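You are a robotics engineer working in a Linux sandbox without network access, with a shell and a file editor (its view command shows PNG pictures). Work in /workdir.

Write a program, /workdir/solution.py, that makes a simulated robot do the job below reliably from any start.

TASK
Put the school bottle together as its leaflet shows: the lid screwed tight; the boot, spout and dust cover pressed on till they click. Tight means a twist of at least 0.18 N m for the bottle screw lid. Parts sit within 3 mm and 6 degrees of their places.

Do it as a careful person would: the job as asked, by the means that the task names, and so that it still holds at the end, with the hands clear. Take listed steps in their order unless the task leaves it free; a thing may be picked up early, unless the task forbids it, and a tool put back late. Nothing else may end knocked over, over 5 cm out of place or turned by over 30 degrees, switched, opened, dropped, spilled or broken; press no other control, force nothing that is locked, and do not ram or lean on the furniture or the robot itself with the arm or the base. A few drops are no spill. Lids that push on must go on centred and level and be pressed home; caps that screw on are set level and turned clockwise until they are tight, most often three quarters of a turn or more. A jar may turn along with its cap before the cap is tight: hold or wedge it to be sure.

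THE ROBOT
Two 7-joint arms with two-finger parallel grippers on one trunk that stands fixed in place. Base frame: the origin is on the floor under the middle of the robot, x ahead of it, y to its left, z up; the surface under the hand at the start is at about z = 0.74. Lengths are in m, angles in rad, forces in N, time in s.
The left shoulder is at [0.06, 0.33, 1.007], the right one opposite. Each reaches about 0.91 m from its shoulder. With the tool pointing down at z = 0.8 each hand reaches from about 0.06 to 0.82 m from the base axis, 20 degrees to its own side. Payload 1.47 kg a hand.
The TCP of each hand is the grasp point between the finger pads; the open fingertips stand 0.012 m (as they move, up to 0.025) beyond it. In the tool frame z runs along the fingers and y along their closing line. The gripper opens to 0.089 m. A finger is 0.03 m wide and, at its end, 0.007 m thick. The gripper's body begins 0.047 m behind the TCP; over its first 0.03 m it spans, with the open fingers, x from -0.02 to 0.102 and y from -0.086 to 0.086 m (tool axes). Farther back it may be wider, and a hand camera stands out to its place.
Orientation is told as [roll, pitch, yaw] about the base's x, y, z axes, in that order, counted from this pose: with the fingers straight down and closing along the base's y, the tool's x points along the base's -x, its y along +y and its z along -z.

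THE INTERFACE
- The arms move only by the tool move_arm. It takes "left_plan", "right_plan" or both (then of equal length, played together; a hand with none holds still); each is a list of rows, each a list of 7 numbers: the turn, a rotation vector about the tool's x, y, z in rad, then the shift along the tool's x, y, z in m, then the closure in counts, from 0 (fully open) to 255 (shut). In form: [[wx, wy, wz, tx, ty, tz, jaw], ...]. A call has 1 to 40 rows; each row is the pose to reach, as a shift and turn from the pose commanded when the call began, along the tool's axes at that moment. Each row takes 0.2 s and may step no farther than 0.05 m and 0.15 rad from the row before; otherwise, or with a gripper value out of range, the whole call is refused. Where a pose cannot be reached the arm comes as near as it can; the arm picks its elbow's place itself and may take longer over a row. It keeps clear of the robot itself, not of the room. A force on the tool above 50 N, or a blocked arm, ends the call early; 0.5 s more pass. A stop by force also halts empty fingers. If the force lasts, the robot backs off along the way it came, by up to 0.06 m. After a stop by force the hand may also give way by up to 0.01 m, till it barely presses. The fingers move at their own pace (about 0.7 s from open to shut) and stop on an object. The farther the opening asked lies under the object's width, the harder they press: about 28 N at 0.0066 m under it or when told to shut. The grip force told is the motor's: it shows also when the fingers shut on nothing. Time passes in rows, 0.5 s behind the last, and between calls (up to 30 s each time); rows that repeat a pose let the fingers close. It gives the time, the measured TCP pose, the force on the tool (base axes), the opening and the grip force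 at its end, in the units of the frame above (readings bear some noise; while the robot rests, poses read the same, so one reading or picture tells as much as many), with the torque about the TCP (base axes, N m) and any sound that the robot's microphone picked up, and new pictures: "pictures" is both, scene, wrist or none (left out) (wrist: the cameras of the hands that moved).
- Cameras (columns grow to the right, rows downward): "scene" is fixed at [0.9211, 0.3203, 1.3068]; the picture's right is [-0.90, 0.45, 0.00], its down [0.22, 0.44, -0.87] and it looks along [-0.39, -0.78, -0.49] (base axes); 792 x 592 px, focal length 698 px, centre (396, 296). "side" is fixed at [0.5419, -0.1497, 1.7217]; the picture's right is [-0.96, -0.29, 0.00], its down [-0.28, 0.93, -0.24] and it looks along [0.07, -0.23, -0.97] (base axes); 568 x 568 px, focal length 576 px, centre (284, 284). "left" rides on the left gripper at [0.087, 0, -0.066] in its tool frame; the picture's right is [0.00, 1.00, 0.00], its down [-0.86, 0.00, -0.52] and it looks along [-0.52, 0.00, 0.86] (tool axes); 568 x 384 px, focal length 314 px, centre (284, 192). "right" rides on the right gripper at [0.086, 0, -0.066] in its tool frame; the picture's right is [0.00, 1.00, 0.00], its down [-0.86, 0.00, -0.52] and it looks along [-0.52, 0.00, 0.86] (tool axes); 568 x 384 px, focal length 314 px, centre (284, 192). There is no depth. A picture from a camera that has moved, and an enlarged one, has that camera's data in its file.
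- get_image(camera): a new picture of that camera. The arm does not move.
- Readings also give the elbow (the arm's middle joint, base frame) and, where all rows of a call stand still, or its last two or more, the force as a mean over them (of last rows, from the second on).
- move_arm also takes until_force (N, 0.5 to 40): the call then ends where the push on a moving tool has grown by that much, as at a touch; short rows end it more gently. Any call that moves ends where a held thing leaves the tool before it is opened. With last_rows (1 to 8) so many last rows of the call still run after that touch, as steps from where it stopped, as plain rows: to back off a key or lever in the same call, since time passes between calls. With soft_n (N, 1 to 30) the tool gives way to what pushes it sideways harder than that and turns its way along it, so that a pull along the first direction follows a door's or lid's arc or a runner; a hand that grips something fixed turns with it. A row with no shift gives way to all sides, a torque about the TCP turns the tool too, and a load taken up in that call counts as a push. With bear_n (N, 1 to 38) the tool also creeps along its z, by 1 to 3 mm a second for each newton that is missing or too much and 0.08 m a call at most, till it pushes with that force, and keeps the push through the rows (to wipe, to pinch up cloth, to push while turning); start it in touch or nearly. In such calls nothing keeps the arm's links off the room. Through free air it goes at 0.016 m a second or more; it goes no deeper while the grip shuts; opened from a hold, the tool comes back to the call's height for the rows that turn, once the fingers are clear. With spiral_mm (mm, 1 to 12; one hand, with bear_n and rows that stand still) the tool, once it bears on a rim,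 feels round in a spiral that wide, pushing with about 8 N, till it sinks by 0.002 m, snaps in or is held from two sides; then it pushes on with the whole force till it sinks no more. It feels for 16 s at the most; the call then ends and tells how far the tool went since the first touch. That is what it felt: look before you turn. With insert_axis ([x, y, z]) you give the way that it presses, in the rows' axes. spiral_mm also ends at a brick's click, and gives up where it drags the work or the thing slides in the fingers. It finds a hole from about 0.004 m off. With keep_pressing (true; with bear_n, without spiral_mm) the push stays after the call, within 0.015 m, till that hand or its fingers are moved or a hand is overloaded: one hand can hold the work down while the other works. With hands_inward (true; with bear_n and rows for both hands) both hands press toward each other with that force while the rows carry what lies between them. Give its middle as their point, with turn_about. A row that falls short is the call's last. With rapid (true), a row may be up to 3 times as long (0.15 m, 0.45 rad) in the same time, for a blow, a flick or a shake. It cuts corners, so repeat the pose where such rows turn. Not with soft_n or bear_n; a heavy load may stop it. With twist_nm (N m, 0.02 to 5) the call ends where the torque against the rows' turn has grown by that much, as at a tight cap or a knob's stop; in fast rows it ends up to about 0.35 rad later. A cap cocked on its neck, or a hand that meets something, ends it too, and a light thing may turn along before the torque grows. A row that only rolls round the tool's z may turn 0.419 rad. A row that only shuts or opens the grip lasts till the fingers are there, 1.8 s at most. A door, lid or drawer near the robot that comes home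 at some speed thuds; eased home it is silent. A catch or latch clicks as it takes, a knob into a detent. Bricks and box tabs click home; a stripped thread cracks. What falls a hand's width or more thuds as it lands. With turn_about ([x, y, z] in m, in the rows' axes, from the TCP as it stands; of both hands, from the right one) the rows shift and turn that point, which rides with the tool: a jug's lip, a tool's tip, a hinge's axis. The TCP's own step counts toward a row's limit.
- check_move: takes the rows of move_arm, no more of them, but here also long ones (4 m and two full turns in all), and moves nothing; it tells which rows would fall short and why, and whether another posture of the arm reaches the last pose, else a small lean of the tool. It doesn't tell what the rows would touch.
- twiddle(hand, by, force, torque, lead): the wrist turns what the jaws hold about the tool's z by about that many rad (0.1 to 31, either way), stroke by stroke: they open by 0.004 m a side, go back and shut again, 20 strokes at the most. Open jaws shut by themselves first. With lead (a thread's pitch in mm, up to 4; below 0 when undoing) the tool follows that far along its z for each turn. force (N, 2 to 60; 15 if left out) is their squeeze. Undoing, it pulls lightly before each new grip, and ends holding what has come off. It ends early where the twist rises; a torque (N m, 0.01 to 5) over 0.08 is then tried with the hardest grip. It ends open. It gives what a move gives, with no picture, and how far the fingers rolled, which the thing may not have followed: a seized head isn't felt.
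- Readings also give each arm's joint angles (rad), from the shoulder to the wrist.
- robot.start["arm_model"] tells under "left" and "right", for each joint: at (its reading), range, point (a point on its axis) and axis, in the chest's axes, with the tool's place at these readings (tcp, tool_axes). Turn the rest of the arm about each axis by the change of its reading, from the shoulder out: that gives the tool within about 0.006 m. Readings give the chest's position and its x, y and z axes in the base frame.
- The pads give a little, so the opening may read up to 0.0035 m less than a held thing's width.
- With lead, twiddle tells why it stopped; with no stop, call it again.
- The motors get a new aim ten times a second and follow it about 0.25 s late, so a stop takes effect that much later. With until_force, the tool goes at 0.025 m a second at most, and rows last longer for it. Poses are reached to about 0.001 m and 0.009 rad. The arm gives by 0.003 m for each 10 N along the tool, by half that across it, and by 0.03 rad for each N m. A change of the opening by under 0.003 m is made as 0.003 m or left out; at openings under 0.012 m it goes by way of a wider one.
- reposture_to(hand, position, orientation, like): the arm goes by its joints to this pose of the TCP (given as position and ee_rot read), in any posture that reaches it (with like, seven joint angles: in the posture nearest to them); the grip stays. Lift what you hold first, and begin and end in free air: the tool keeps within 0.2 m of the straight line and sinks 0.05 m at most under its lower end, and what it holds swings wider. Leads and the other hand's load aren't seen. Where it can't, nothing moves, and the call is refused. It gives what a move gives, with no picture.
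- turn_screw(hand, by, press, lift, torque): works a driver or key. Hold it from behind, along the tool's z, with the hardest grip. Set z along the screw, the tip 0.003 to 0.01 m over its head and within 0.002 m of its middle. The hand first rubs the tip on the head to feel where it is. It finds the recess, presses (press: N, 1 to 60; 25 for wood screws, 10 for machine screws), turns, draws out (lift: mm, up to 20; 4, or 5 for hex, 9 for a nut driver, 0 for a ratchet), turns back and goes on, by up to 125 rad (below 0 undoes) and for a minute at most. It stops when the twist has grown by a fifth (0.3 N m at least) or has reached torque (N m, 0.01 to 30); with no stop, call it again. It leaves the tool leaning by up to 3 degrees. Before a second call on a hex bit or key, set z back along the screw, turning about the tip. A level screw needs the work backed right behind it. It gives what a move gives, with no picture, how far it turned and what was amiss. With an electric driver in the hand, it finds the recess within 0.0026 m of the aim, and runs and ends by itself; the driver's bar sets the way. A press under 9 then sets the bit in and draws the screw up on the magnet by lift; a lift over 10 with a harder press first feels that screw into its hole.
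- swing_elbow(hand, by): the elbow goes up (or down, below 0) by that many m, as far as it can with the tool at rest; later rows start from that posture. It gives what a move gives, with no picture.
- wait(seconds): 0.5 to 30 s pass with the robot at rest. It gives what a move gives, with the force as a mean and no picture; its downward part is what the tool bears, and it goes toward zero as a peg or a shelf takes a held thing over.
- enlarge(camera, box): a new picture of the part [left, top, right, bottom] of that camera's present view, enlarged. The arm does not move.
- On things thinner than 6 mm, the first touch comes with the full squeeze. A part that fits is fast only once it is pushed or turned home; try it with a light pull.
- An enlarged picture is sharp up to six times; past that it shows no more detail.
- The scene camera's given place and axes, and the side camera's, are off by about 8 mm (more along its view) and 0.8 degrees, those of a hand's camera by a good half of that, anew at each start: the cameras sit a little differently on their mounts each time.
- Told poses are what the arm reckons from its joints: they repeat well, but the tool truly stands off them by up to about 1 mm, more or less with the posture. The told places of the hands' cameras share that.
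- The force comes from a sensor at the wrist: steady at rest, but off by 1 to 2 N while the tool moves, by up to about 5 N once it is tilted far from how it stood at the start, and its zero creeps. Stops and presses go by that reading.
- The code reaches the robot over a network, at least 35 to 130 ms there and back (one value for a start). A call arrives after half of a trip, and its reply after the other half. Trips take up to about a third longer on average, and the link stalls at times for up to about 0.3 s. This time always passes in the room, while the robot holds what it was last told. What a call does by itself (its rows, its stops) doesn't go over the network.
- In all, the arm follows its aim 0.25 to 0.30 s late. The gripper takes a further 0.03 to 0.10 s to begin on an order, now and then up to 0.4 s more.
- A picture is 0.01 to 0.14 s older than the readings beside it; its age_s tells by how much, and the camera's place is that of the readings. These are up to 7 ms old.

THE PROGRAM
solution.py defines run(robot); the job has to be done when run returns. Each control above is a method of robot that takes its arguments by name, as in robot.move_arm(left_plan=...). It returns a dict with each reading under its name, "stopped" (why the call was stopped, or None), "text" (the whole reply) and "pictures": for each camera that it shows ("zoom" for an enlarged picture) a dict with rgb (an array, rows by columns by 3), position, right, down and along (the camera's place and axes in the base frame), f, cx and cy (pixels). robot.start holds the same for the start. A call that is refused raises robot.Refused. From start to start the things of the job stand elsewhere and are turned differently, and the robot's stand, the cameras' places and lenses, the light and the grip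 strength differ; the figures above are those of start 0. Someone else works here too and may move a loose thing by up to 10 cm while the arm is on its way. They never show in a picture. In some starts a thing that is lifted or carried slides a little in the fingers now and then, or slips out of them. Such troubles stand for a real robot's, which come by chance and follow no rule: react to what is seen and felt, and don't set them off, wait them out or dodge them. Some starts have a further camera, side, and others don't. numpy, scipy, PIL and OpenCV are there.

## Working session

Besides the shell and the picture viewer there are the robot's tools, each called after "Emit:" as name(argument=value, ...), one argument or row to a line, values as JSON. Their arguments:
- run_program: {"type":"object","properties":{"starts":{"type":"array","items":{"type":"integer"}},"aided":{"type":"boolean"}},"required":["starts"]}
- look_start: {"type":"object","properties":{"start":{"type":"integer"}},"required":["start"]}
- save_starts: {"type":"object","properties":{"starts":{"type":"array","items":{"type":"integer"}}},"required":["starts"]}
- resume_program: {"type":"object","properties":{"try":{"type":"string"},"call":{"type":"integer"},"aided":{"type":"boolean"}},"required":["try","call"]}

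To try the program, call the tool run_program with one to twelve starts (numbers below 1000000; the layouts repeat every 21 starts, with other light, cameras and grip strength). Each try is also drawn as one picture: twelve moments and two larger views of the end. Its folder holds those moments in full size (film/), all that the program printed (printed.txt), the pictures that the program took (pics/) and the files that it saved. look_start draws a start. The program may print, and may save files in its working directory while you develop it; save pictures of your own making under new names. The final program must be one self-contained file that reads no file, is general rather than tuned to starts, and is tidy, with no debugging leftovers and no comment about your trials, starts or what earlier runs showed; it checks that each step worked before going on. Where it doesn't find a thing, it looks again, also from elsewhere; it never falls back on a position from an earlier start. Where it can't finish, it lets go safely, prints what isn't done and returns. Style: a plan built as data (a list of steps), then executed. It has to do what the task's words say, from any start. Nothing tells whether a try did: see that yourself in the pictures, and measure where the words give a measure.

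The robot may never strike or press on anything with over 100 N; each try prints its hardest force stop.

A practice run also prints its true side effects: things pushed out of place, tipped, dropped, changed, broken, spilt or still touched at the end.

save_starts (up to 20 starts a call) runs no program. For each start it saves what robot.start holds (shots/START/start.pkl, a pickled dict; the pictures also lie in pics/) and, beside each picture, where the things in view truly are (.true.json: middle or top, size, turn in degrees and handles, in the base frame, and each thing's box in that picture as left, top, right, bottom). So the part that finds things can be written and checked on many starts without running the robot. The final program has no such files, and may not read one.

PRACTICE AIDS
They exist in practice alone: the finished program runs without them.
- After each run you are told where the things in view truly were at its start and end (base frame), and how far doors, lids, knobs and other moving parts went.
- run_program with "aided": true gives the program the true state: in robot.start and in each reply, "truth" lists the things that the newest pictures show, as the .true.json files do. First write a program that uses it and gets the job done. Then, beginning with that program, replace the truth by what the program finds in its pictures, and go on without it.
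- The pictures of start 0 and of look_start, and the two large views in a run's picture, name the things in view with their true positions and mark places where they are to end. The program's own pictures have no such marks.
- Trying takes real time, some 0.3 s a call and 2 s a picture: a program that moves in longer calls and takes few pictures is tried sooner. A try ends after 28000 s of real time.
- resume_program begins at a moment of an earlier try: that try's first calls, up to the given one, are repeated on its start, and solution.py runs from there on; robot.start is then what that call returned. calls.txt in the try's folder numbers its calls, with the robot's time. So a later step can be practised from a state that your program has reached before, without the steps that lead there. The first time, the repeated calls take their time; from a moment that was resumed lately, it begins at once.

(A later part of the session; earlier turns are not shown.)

```bash
cd /workdir; python3 - <<'E'
import pickle
from PIL import Image
st=pickle.load(open('shots/0/start.pkl','rb'))
for k,v in st.items():
    if k!='pictures': print(k,':',v)
print({k:(v if k!='rgb' else v.shape) for k,v in st['pictures']['scene'].items()})
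for b in range(4):
    W=Image.new('RGB',(792*3,592*2))
    for i in range(6):
        s=b*6+i
        if s<20: W.paste(Image.open(f'shots/{s}/pics/000_scene.png'),(792*(i%3),592*(i//3)))
    W.save(f'dev/m{b}.png')
E
```

```text
stopped : None
text : time_s: 0.0
left_position: [0.4623, -0.0241, 1.0834]
left_ee_rot: [0.0, 0.0, 0.002]
left_wrist_force: [0.0, 0.0, 0.0]
left_moment: [0.0, 0.0, 0.0]
left_gripper_width: 0.0888
left_gripper_force: 0.1
left_joint angles: [0.515, 0.213, 0.243, 1.45, -0.051, 1.484, -2.384]
left_elbow: [0.1508, 0.2641, 1.283]
right_position: [0.3383, -0.4729, 1.0313]
right_ee_rot: [0.0, 0.0, 0.0]
right_wrist_force: [0.0, 0.0, 0.0]
right_moment: [0.0, 0.0, 0.0]
right_gripper_width: 0.0888
right_gripper_force: 0.1
right_joint angles: [-1.049, -0.646, 0.436, 2.367, 0.262, 1.379, 2.398]
right_elbow: [0.0099, -0.1989, 1.2702]
chest position: [-0.0001, -0.0001, 1.0068]
chest axes: [[1.0, 0.0004, 0.0], [-0.0004, 1.0, 0.0], [0.0, 0.0, 1.0]]
time_s : 0.0
left_position : [0.4623, -0.0241, 1.0834]
left_ee_rot : [0.0, 0.0, 0.002]
left_wrist_force : [0.0, 0.0, 0.0]
left_moment : [0.0, 0.0, 0.0]
left_gripper_width : 0.0888
left_gripper_force : 0.1
left_joint angles : [0.515, 0.213, 0.243, 1.45, -0.051, 1.484, -2.384]
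left_elbow : [0.1508, 0.2641, 1.283]
right_position : [0.3383, -0.4729, 1.0313]
right_ee_rot : [0.0, 0.0, 0.0]
right_wrist_force : [0.0, 0.0, 0.0]
right_moment : [0.0, 0.0, 0.0]
right_gripper_width : 0.0888
right_gripper_force : 0.1
right_joint angles : [-1.049, -0.646, 0.436, 2.367, 0.262, 1.379, 2.398]
right_elbow : [0.0099, -0.1989, 1.2702]
chest position : [-0.0001, -0.0001, 1.0068]
chest axes : [[1.0, 0.0004, 0.0], [-0.0004, 1.0, 0.0], [0.0, 0.0, 1.0]]
arm_model : {'left': {'at': [0.5154, 0.2138, 0.2419, 1.44967, -0.05114, 1.4844, -2.38447], 'range': [[-3.05433, 3.05433], [-2.02458, 2.05949], [-3.05433, 3.05433], [-0.05236, 3.15905], [-3.05433, 3.05433], [-1.65806, 3.10669], [-3.05433, 3.05433]], 'point': [[0.06, 0.33, 0.0], [0.06, 0.33, 0.0], [0.1141, 0.2994, 0.2863], [0.1512, 0.2639, 0.2755], [0.4069, 0.028, 0.3231], [0.4069, 0.028, 0.3231], [0.4622, -0.0242, 0.2261]], 'axis': [[0.0, 0.0, -1.0], [0.4929, 0.8701, 0.0], [-0.1846, 0.1045, -0.9772], [0.6823, 0.7293, -0.0508], [-0.7246, 0.6838, 0.0863], [0.6864, 0.7273, 0.0001], [-0.0001, 0.0, 1.0]], 'slides': [False, False, False, False, False, False, False], 'tcp': [0.4622, -0.0242, 0.0763], 'tool_axes': [[-1.0, -0.0006, -0.0001], [-0.0006, 1.0, 0.0], [0.0001, 0.0, -1.0]]}, 'right': {'at': [-1.04842, -0.6449, 0.43581, 2.36754, 0.26197, 1.37881, 2.39878], 'range': [[-3.05433, 3.05433], [-2.02458, 2.05949], [-3.05433, 3.05433], [-0.05236, 3.15905], [-3.05433, 3.05433], [-1.65806, 3.10669], [-3.05433, 3.05433]], 'point': [[0.06, -0.33, 0.0], [0.06, -0.33, 0.0], [-0.0279, -0.1774, 0.2341], [0.0103, -0.1993, 0.2628], [0.2819, -0.4216, 0.271], [0.2819, -0.4216, 0.271], [0.338, -0.473, 0.1741]], 'axis': [[0.0, 0.0, 1.0], [0.8666, 0.499, 0.0], [-0.3, 0.521, 0.7991], [0.6173, 0.7447, -0.2537], [0.7229, -0.6642, -0.1904], [0.6766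, 0.7363, 0.0005], [0.0006, 0.0002, -1.0]], 'slides': [False, False, False, False, False, False, False], 'tcp': [0.338, -0.473, 0.0243], 'tool_axes': [[-1.0, 0.0003, -0.0006], [0.0003, 1.0, 0.0002], [0.0006, 0.0002, -1.0]]}}
{'position': array([0.9211, 0.3203, 1.3068]), 'right': array([-0.8954,  0.4453,  0.    ]), 'down': array([ 0.2167,  0.4358, -0.8736]), 'along': array([-0.389 , -0.7822, -0.4867]), 'f': 697.8, 'cx': 396.0, 'cy': 296.0, 'age_s': 0.066, 'rgb': (592, 792, 3)}
```

View /workdir/dev/m0.png

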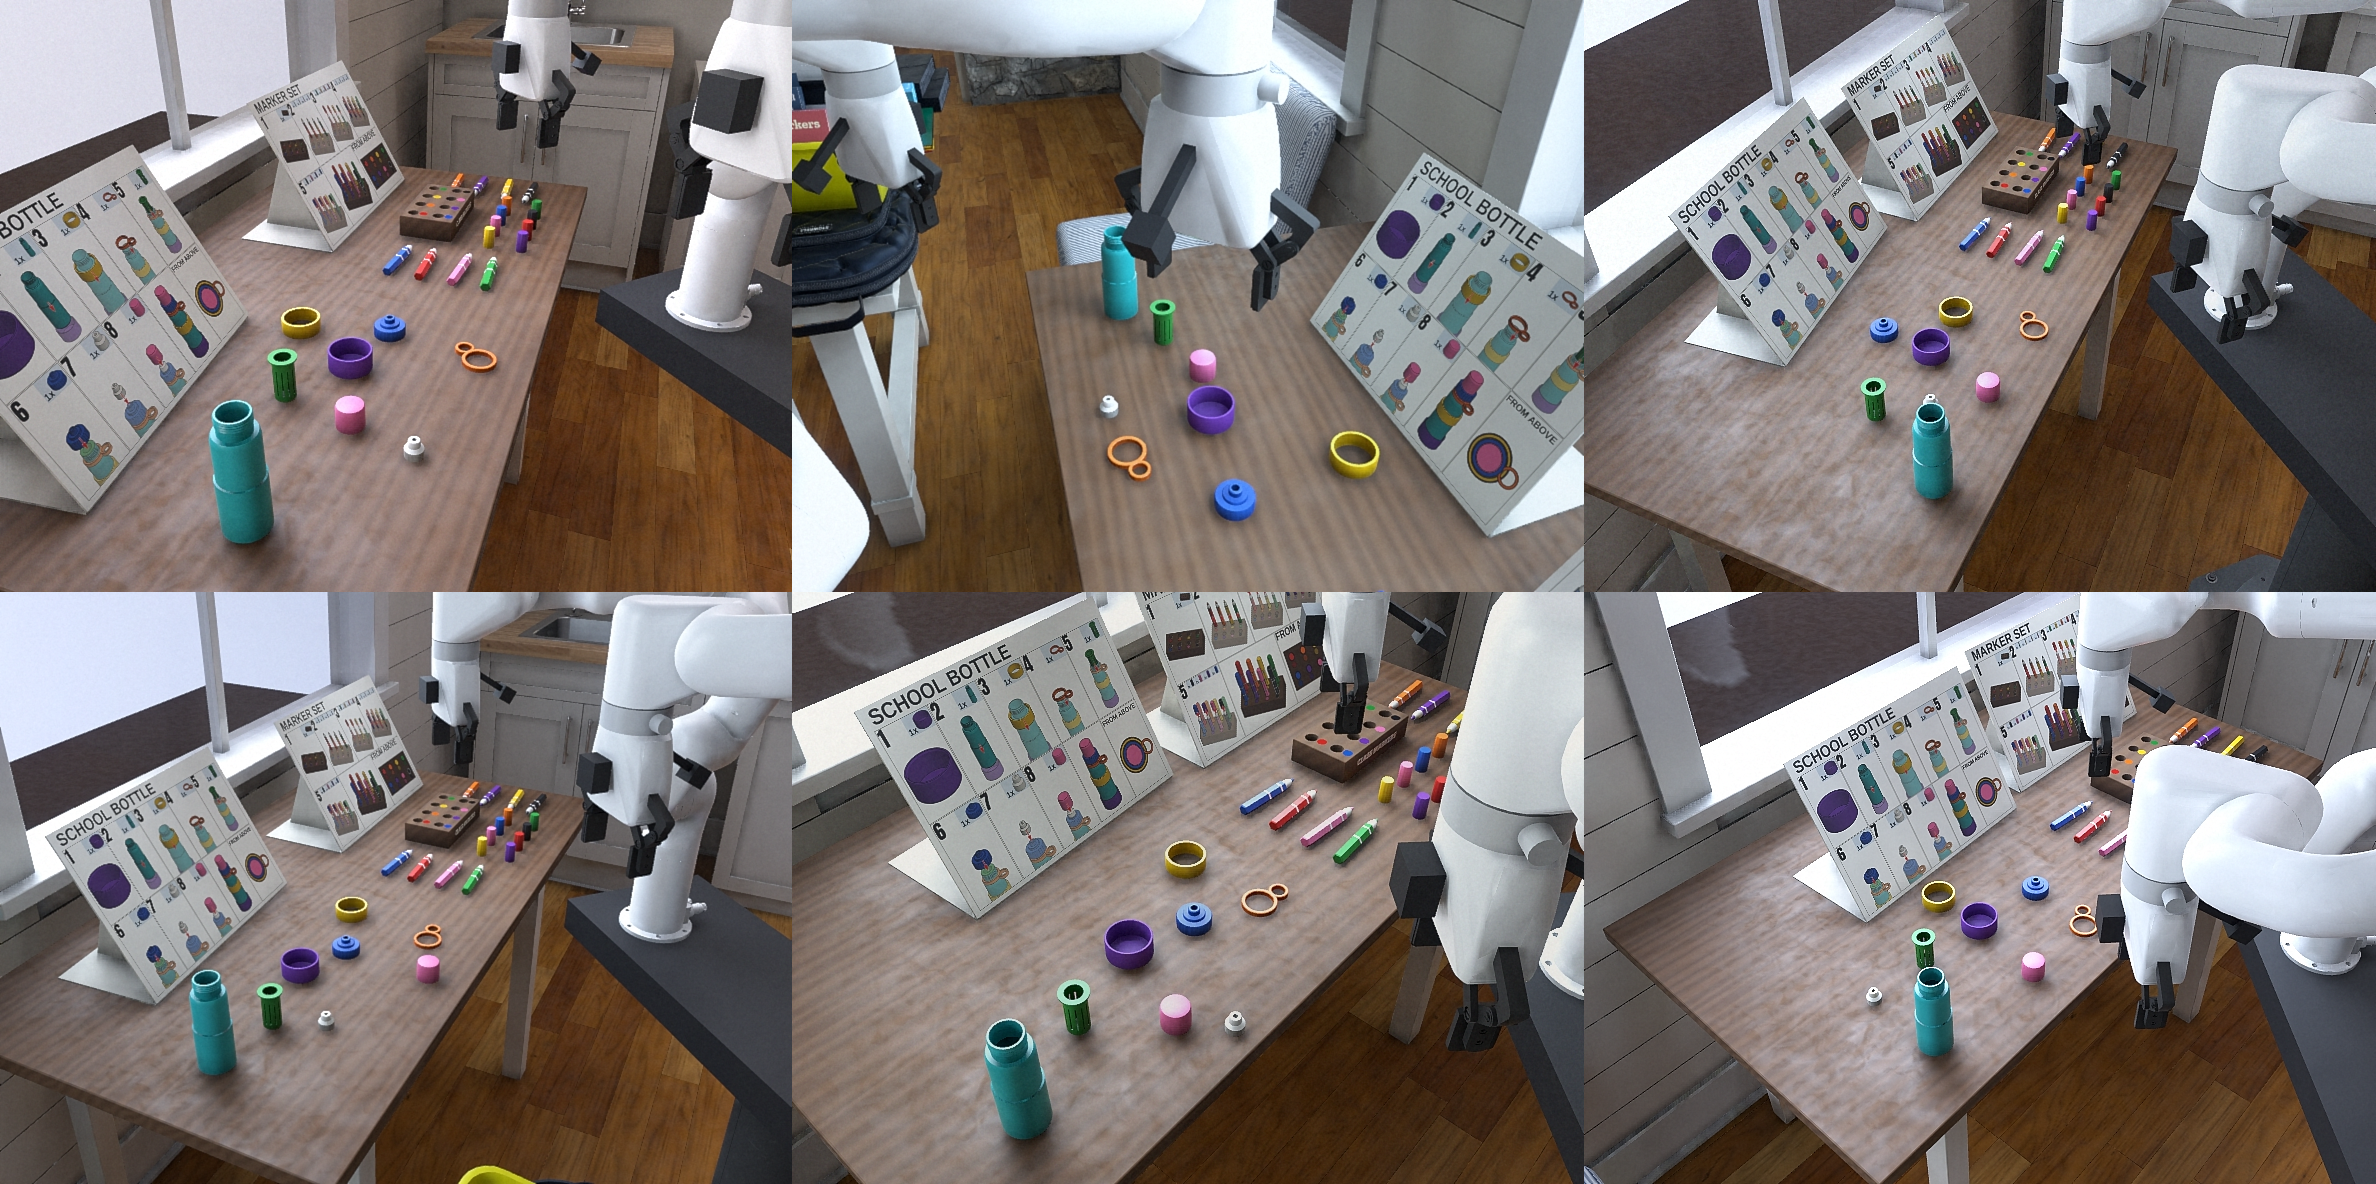

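View /workdir/dev/m1.png

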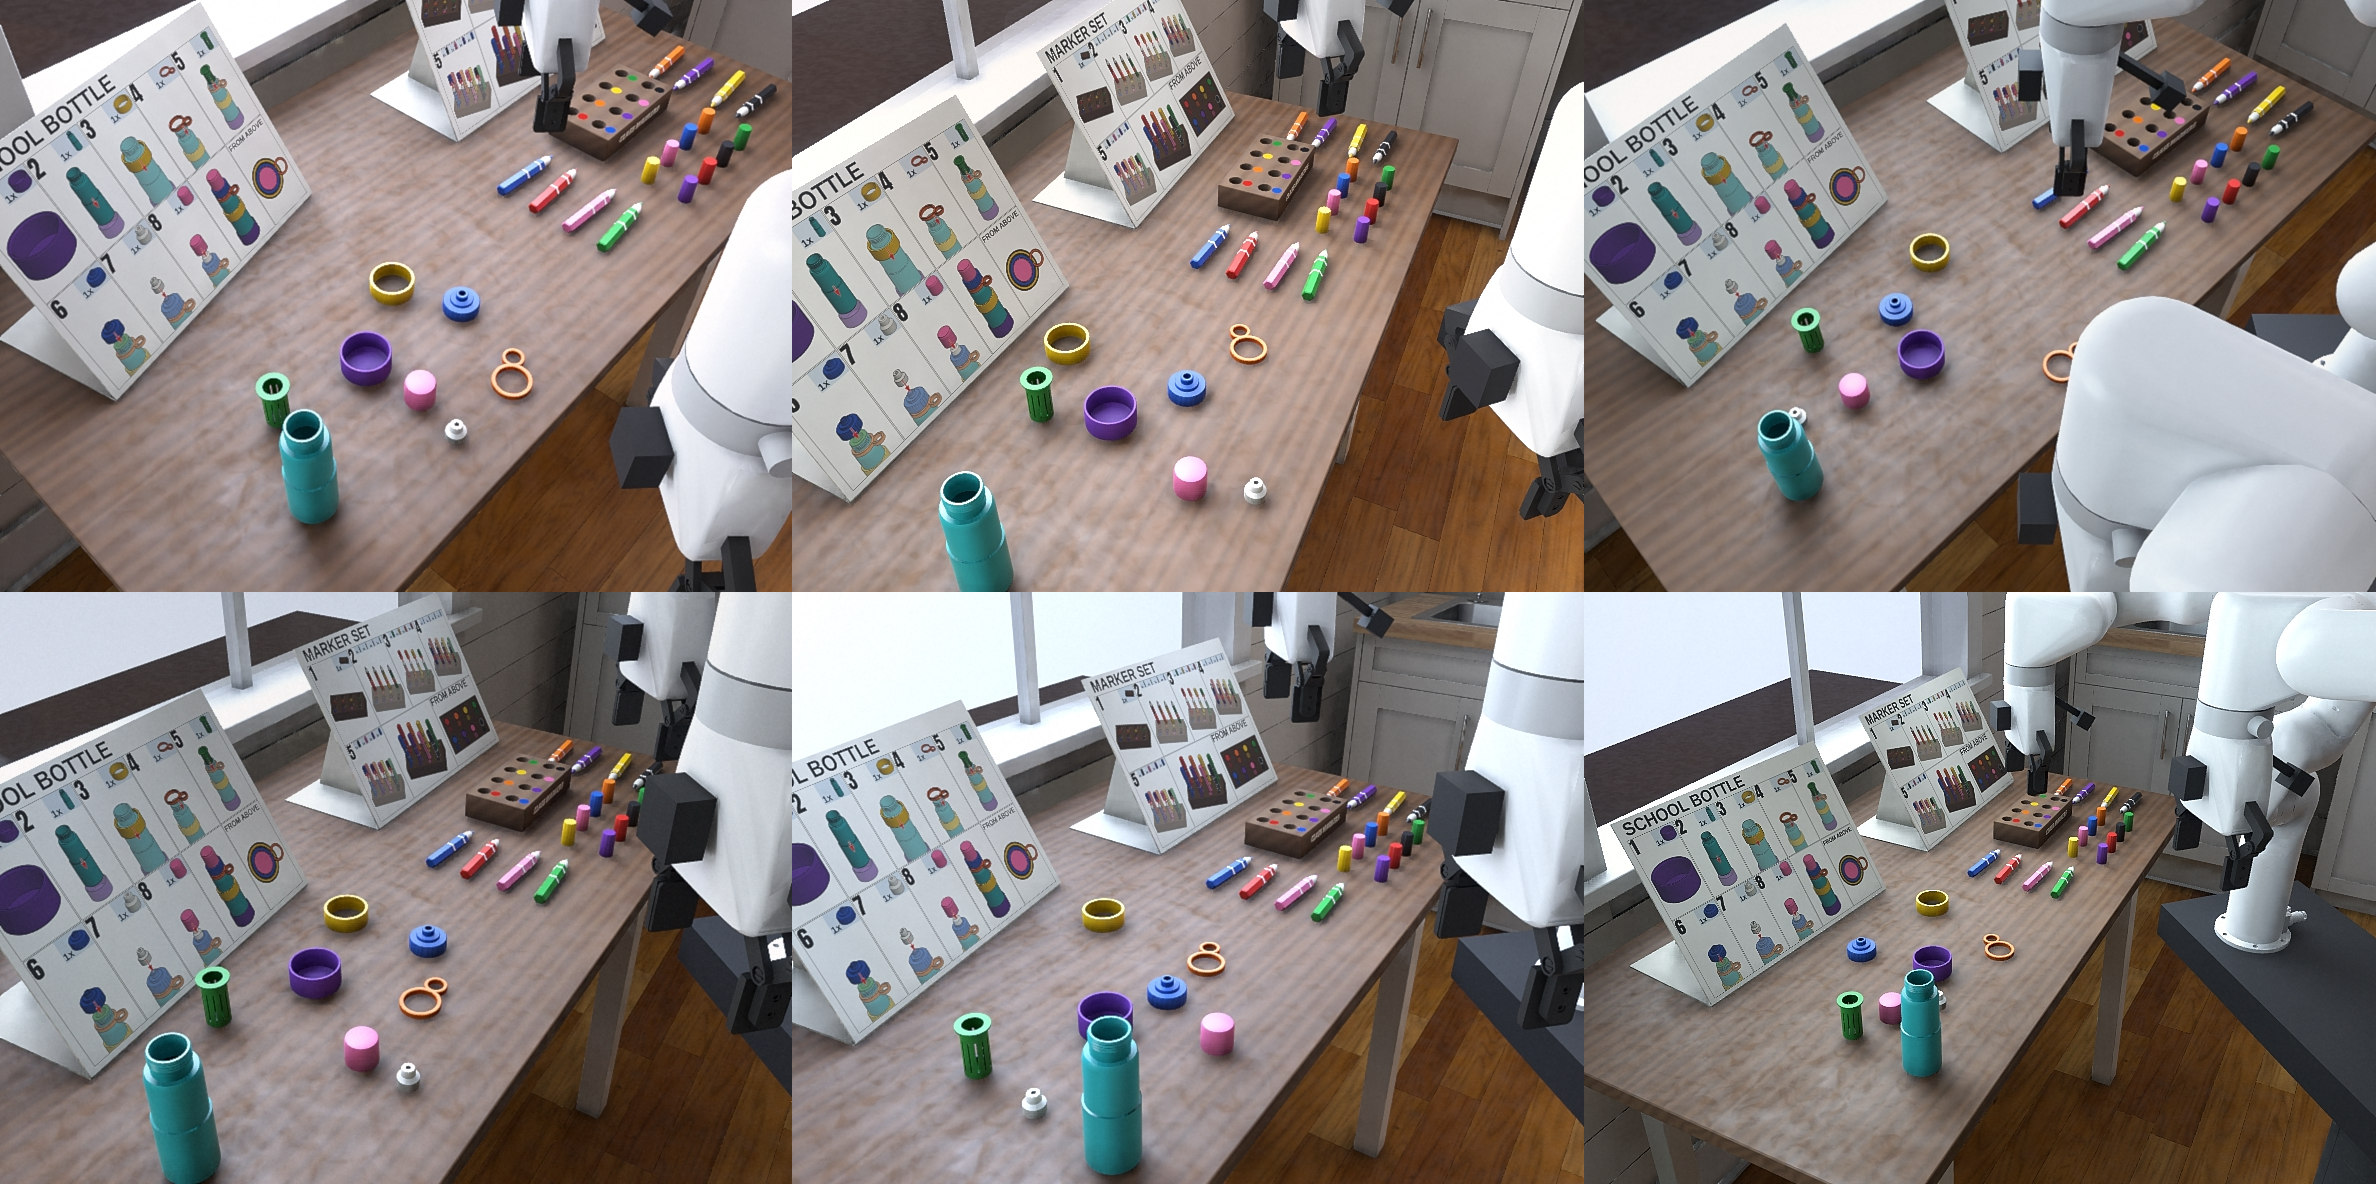

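```bash
cd /workdir; python3 - <<'E'
from PIL import Image
W=Image.new('RGB',(380*5,256*4))
for s in range(20):
    W.paste(Image.open(f'shots/{s}/pics/000_right.png').resize((380,256)),(380*(s%5),256*(s//5)))
W.save('dev/m0.png')
E
grep -o '{"name": "school bottle leaflet[^}]*}' shots/5/pics/*.true.json
cat > solution.py <<'E'
import numpy as np
def run(robot):
    t={x['name']:x for x in robot.start['truth']} if isinstance(robot.start['truth'],list) else None
    print(robot.start['truth'])
    for box in ([60,50,240,200],[160,20,340,170],[130,180,300,330],[220,130,390,280]):
        robot.enlarge(camera='scene',box=box)
    for c in ([234,487],[283,417],[337,352],[392,268],[402,325],[473,307],[383,422],[443,430],[215,450]):
        robot.enlarge(camera='scene',box=[c[0]-66,c[1]-50,c[0]+66,c[1]+50])
E
```

```text
shots/5/pics/000_left.true.json:{"name": "school bottle leaflet", "centre": [0.74, -0.648, 0.873], "size": [0.42, 0.193, 0.265], "yaw": -132.0, "tilt": 0, "foot_top_z": [0.74, 1.005], "box": [0, 270, 41, 339]}
shots/5/pics/000_right.true.json:{"name": "school bottle leaflet", "centre": [0.74, -0.648, 0.873], "size": [0.42, 0.193, 0.265], "yaw": -132.0, "tilt": 0, "foot_top_z": [0.74, 1.005], "box": [0, 158, 306, 384]}
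shots/5/pics/000_scene.true.json:{"name": "school bottle leaflet", "centre": [0.74, -0.648, 0.873], "size": [0.42, 0.193, 0.265], "yaw": -132.0, "tilt": 0, "foot_top_z": [0.74, 1.005], "box": [199, 74, 433, 332]}
shots/5/pics/000_side.true.json:{"name": "school bottle leaflet", "centre": [0.74, -0.648, 0.873], "size": [0.42, 0.193, 0.265], "yaw": -132.0, "tilt": 0, "foot_top_z": [0.74, 1.005], "box": [270, 0, 568, 179]}
```

View /workdir/dev/m0.png

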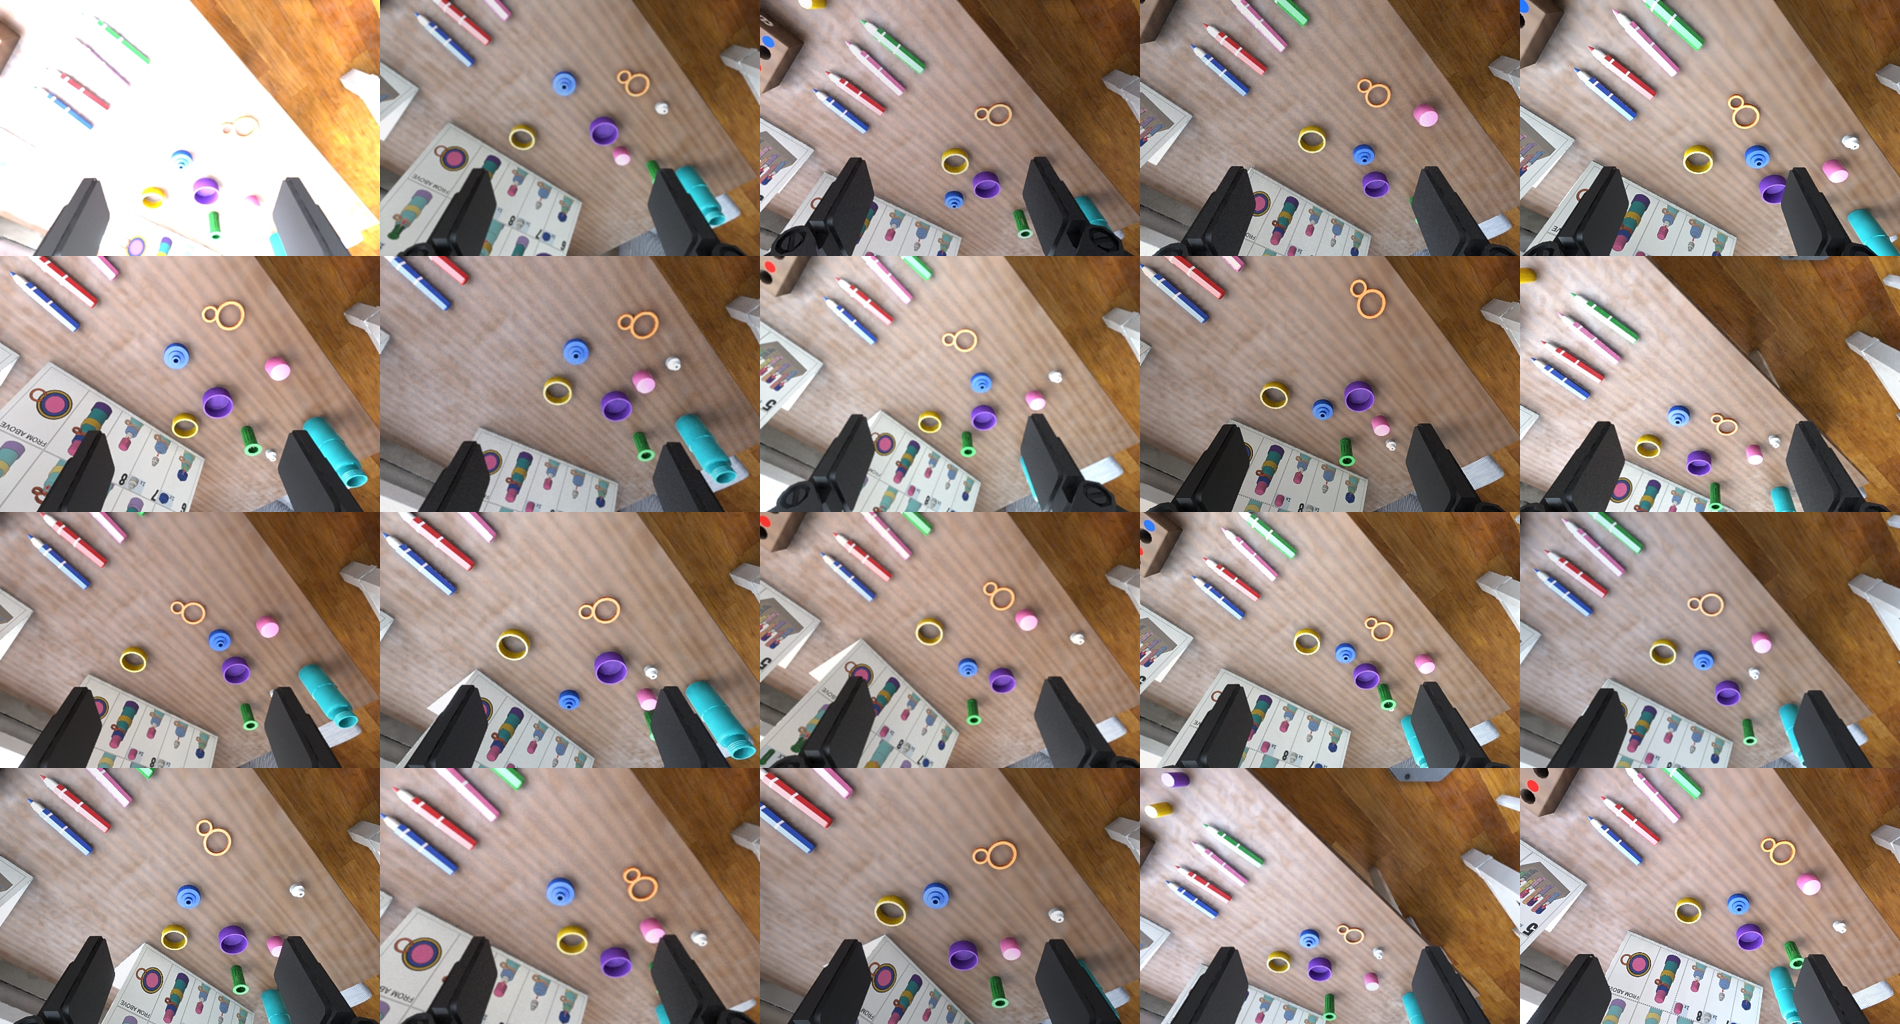

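Emit:
run_program(
  starts=[4],
  aided=true,
)

```text
start 4: the program ran to its end; ended at 2 s after 13 calls; force stops 0; side effects: none; picture: runs/002_start4/film.png
truly, at the start (base frame, m): bottle boot middle [0.638, -0.386, 0.755], turned -122.0 degrees; grip band middle [0.558, -0.552, 0.751], turned -66.0 degrees; carry loop middle [0.452, -0.471, 0.744], turned -145.0 degrees; fruit basket insert middle [0.698, -0.271, 0.771], turned -61.0 degrees; school bottle middle [0.747, -0.152, 0.813], turned -116.0 degrees; bottle screw lid middle [0.552, -0.434, 0.755], turned -120.0 degrees; drinking spout middle [0.514, -0.258, 0.752], turned -111.0 degrees; dust cover middle [0.583, -0.27, 0.757], turned -129.0 degrees; green felt marker middle [0.302, -0.588, 0.748], turned -41.0 degrees; pink felt marker middle [0.338, -0.624, 0.748], turned -48.0 degrees; red felt marker middle [0.382, -0.669, 0.748], turned -43.0 degrees; blue felt marker middle [0.419, -0.705, 0.748], turned -49.0 degrees; yellow marker cap middle [0.238, -0.692, 0.759], turned -45.0 degrees; purple marker cap middle [0.194, -0.648, 0.759], turned -45.0 degrees; pink marker cap middle [0.198, -0.731, 0.759], turned -45.0 degrees; red marker cap middle [0.154, -0.687, 0.759], turned -45.0 degrees
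truly, at the end (base frame, m): bottle boot middle [0.638, -0.386, 0.755], turned -122.0 degrees; grip band middle [0.558, -0.552, 0.751], turned -66.0 degrees; carry loop middle [0.452, -0.471, 0.744], turned -145.0 degrees; fruit basket insert middle [0.698, -0.271, 0.771], turned -61.0 degrees; school bottle middle [0.747, -0.152, 0.813], turned -116.0 degrees; bottle screw lid middle [0.552, -0.434, 0.755], turned -120.0 degrees; drinking spout middle [0.514, -0.258, 0.752], turned -111.0 degrees; dust cover middle [0.583, -0.27, 0.757], turned -129.0 degrees; green felt marker middle [0.302, -0.588, 0.748], turned -41.0 degrees; pink felt marker middle [0.338, -0.624, 0.748], turned -48.0 degrees; red felt marker middle [0.382, -0.669, 0.748], turned -43.0 degrees; blue felt marker middle [0.419, -0.705, 0.748], turned -49.0 degrees; yellow marker cap middle [0.238, -0.692, 0.759], turned -45.0 degrees; purple marker cap middle [0.194, -0.648, 0.759], turned -45.0 degrees; pink marker cap middle [0.198, -0.731, 0.759], turned -45.0 degrees; red marker cap middle [0.154, -0.687, 0.759], turned -45.0 degrees
[{'name': 'bottle boot', 'centre': [0.638, -0.386, 0.755], 'size': [0.062, 0.062, 0.03], 'yaw': -122.0, 'tilt': 0, 'foot_top_z': [0.74, 0.77]}, {'name': 'grip band', 'centre': [0.558, -0.552, 0.751], 'size': [0.059, 0.059, 0.022], 'yaw': -66.0, 'tilt': 0, 'foot_top_z': [0.74, 0.762]}, {'name': 'carry loop', 'centre': [0.452, -0.471, 0.744], 'size': [0.073, 0.049, 0.008], 'yaw': -145.0, 'tilt': 0, 'foot_top_z': [0.74, 0.748]}, {'name': 'fruit basket insert', 'centre': [0.698, -0.271, 0.771], 'size': [0.037, 0.037, 0.062], 'yaw': -61.0, 'tilt': 0, 'foot_top_z': [0.74, 0.802]}, {'name': 'school bottle', 'centre': [0.747, -0.152, 0.813], 'size': [0.054, 0.054, 0.147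], 'yaw': -116.0, 'tilt': 0, 'foot_top_z': [0.74, 0.887]}, {'name': 'bottle screw lid', 'centre': [0.552, -0.434, 0.755], 'size': [0.048, 0.048, 0.03], 'yaw': -120.0, 'tilt': 0, 'foot_top_z': [0.74, 0.769]}, {'name': 'drinking spout', 'centre': [0.514, -0.258, 0.752], 'size': [0.024, 0.024, 0.024], 'yaw': -111.0, 'tilt': 0, 'foot_top_z': [0.74, 0.763]}, {'name': 'dust cover', 'centre': [0.583, -0.27, 0.757], 'size': [0.038, 0.037, 0.033], 'yaw': -129.0, 'tilt': 0, 'foot_top_z': [0.74, 0.773]}, {'name': 'green felt marker', 'centre': [0.302, -0.588, 0.748], 'size': [0.018, 0.016, 0.119], 'yaw': -41.0, 'tilt': 90, 'foot_top_z': [0.74, 0.756]}, {'name': 'pink felt marker', 'centre': [0.338, -0.624, 0.748], 'size': [0.018, 0.016, 0.119], 'yaw': -48.0, 'tilt': 90, 'foot_top_z': [0.74, 0.756]}, {'name': 'red felt marker', 'centre': [0.382, -0.669, 0.748], 'size': [0.018, 0.016, 0.119], 'yaw': -43.0, 'tilt': 90, 'foot_top_z': [0.74, 0.756]}, {'name': 'blue felt marker', 'centre': [0.419, -0.705, 0.748], 'size': [0.018, 0.016, 0.119], 'yaw': -49.0, 'tilt': 90, 'foot_top_z': [0.74, 0.756]}, {'name': 'yellow marker cap', 'centre': [0.238, -0.692, 0.759], 'size': [0.021, 0.02, 0.038], 'yaw': -45.0, 'tilt': 0, 'foot_top_z': [0.74, 0.778]}, {'name': 'purple marker cap', 'centre': [0.194, -0.648, 0.759], 'size': [0.021, 0.02, 0.038], 'yaw': -45.0, 'tilt': 0, 'foot_top_z': [0.74, 0.778]}, {'name': 'pink marker cap', 'centre': [0.198, -0.731, 0.759], 'size': [0.021, 0.02, 0.038], 'yaw': -45.0, 'tilt': 0, 'foot_top_z': [0.74, 0.778]}, {'name': 'red marker cap', 'centre': [0.154, -0.687, 0.759], 'size': [0.021, 0.02, 0.038], 'yaw': -45.0, 'tilt': 0, 'foot_top_z': [0.74, 0.778]}]
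```

```bash
cd /workdir; ls runs/002_start4 runs/002_start4/pics; python3 - <<'E'
from PIL import Image
import glob
fs=sorted(glob.glob('runs/002_start4/pics/*zoom*.png'))
print([Image.open(f).size for f in fs])
W=Image.new('RGB',(1400,1160))
for i,f in enumerate(fs[:4]):
    W.paste(Image.open(f).resize((700,580)),(700*(i%2),580*(i//2)))
W.save('dev/m0.png')
W=Image.new('RGB',(1584,1200))
for i,f in enumerate(fs[4:]):
    W.paste(Image.open(f).resize((528,400)),(528*(i%3),400*(i//3)))
W.save('dev/m1.png')
E
```

```text
runs/002_start4:
calls.txt
film
film.png
pics
printed.txt
solution.py

runs/002_start4/pics:
000_left.json
000_left.png
000_right.json
000_right.png
000_scene.json
000_scene.png
000_side.json
000_side.png
001_zoom.json
001_zoom.png
002_zoom.json
002_zoom.png
003_zoom.json
003_zoom.png
004_zoom.json
004_zoom.png
005_zoom.json
005_zoom.png
006_zoom.json
006_zoom.png
007_zoom.json
007_zoom.png
008_zoom.json
008_zoom.png
009_zoom.json
009_zoom.png
010_zoom.json
010_zoom.png
011_zoom.json
011_zoom.png
012_zoom.json
012_zoom.png
013_zoom.json
013_zoom.png
[(792, 592), (792, 592), (792, 592), (792, 592), (792, 592), (792, 592), (792, 592), (792, 592), (792, 592), (792, 592), (792, 592), (792, 592), (792, 592)]
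```

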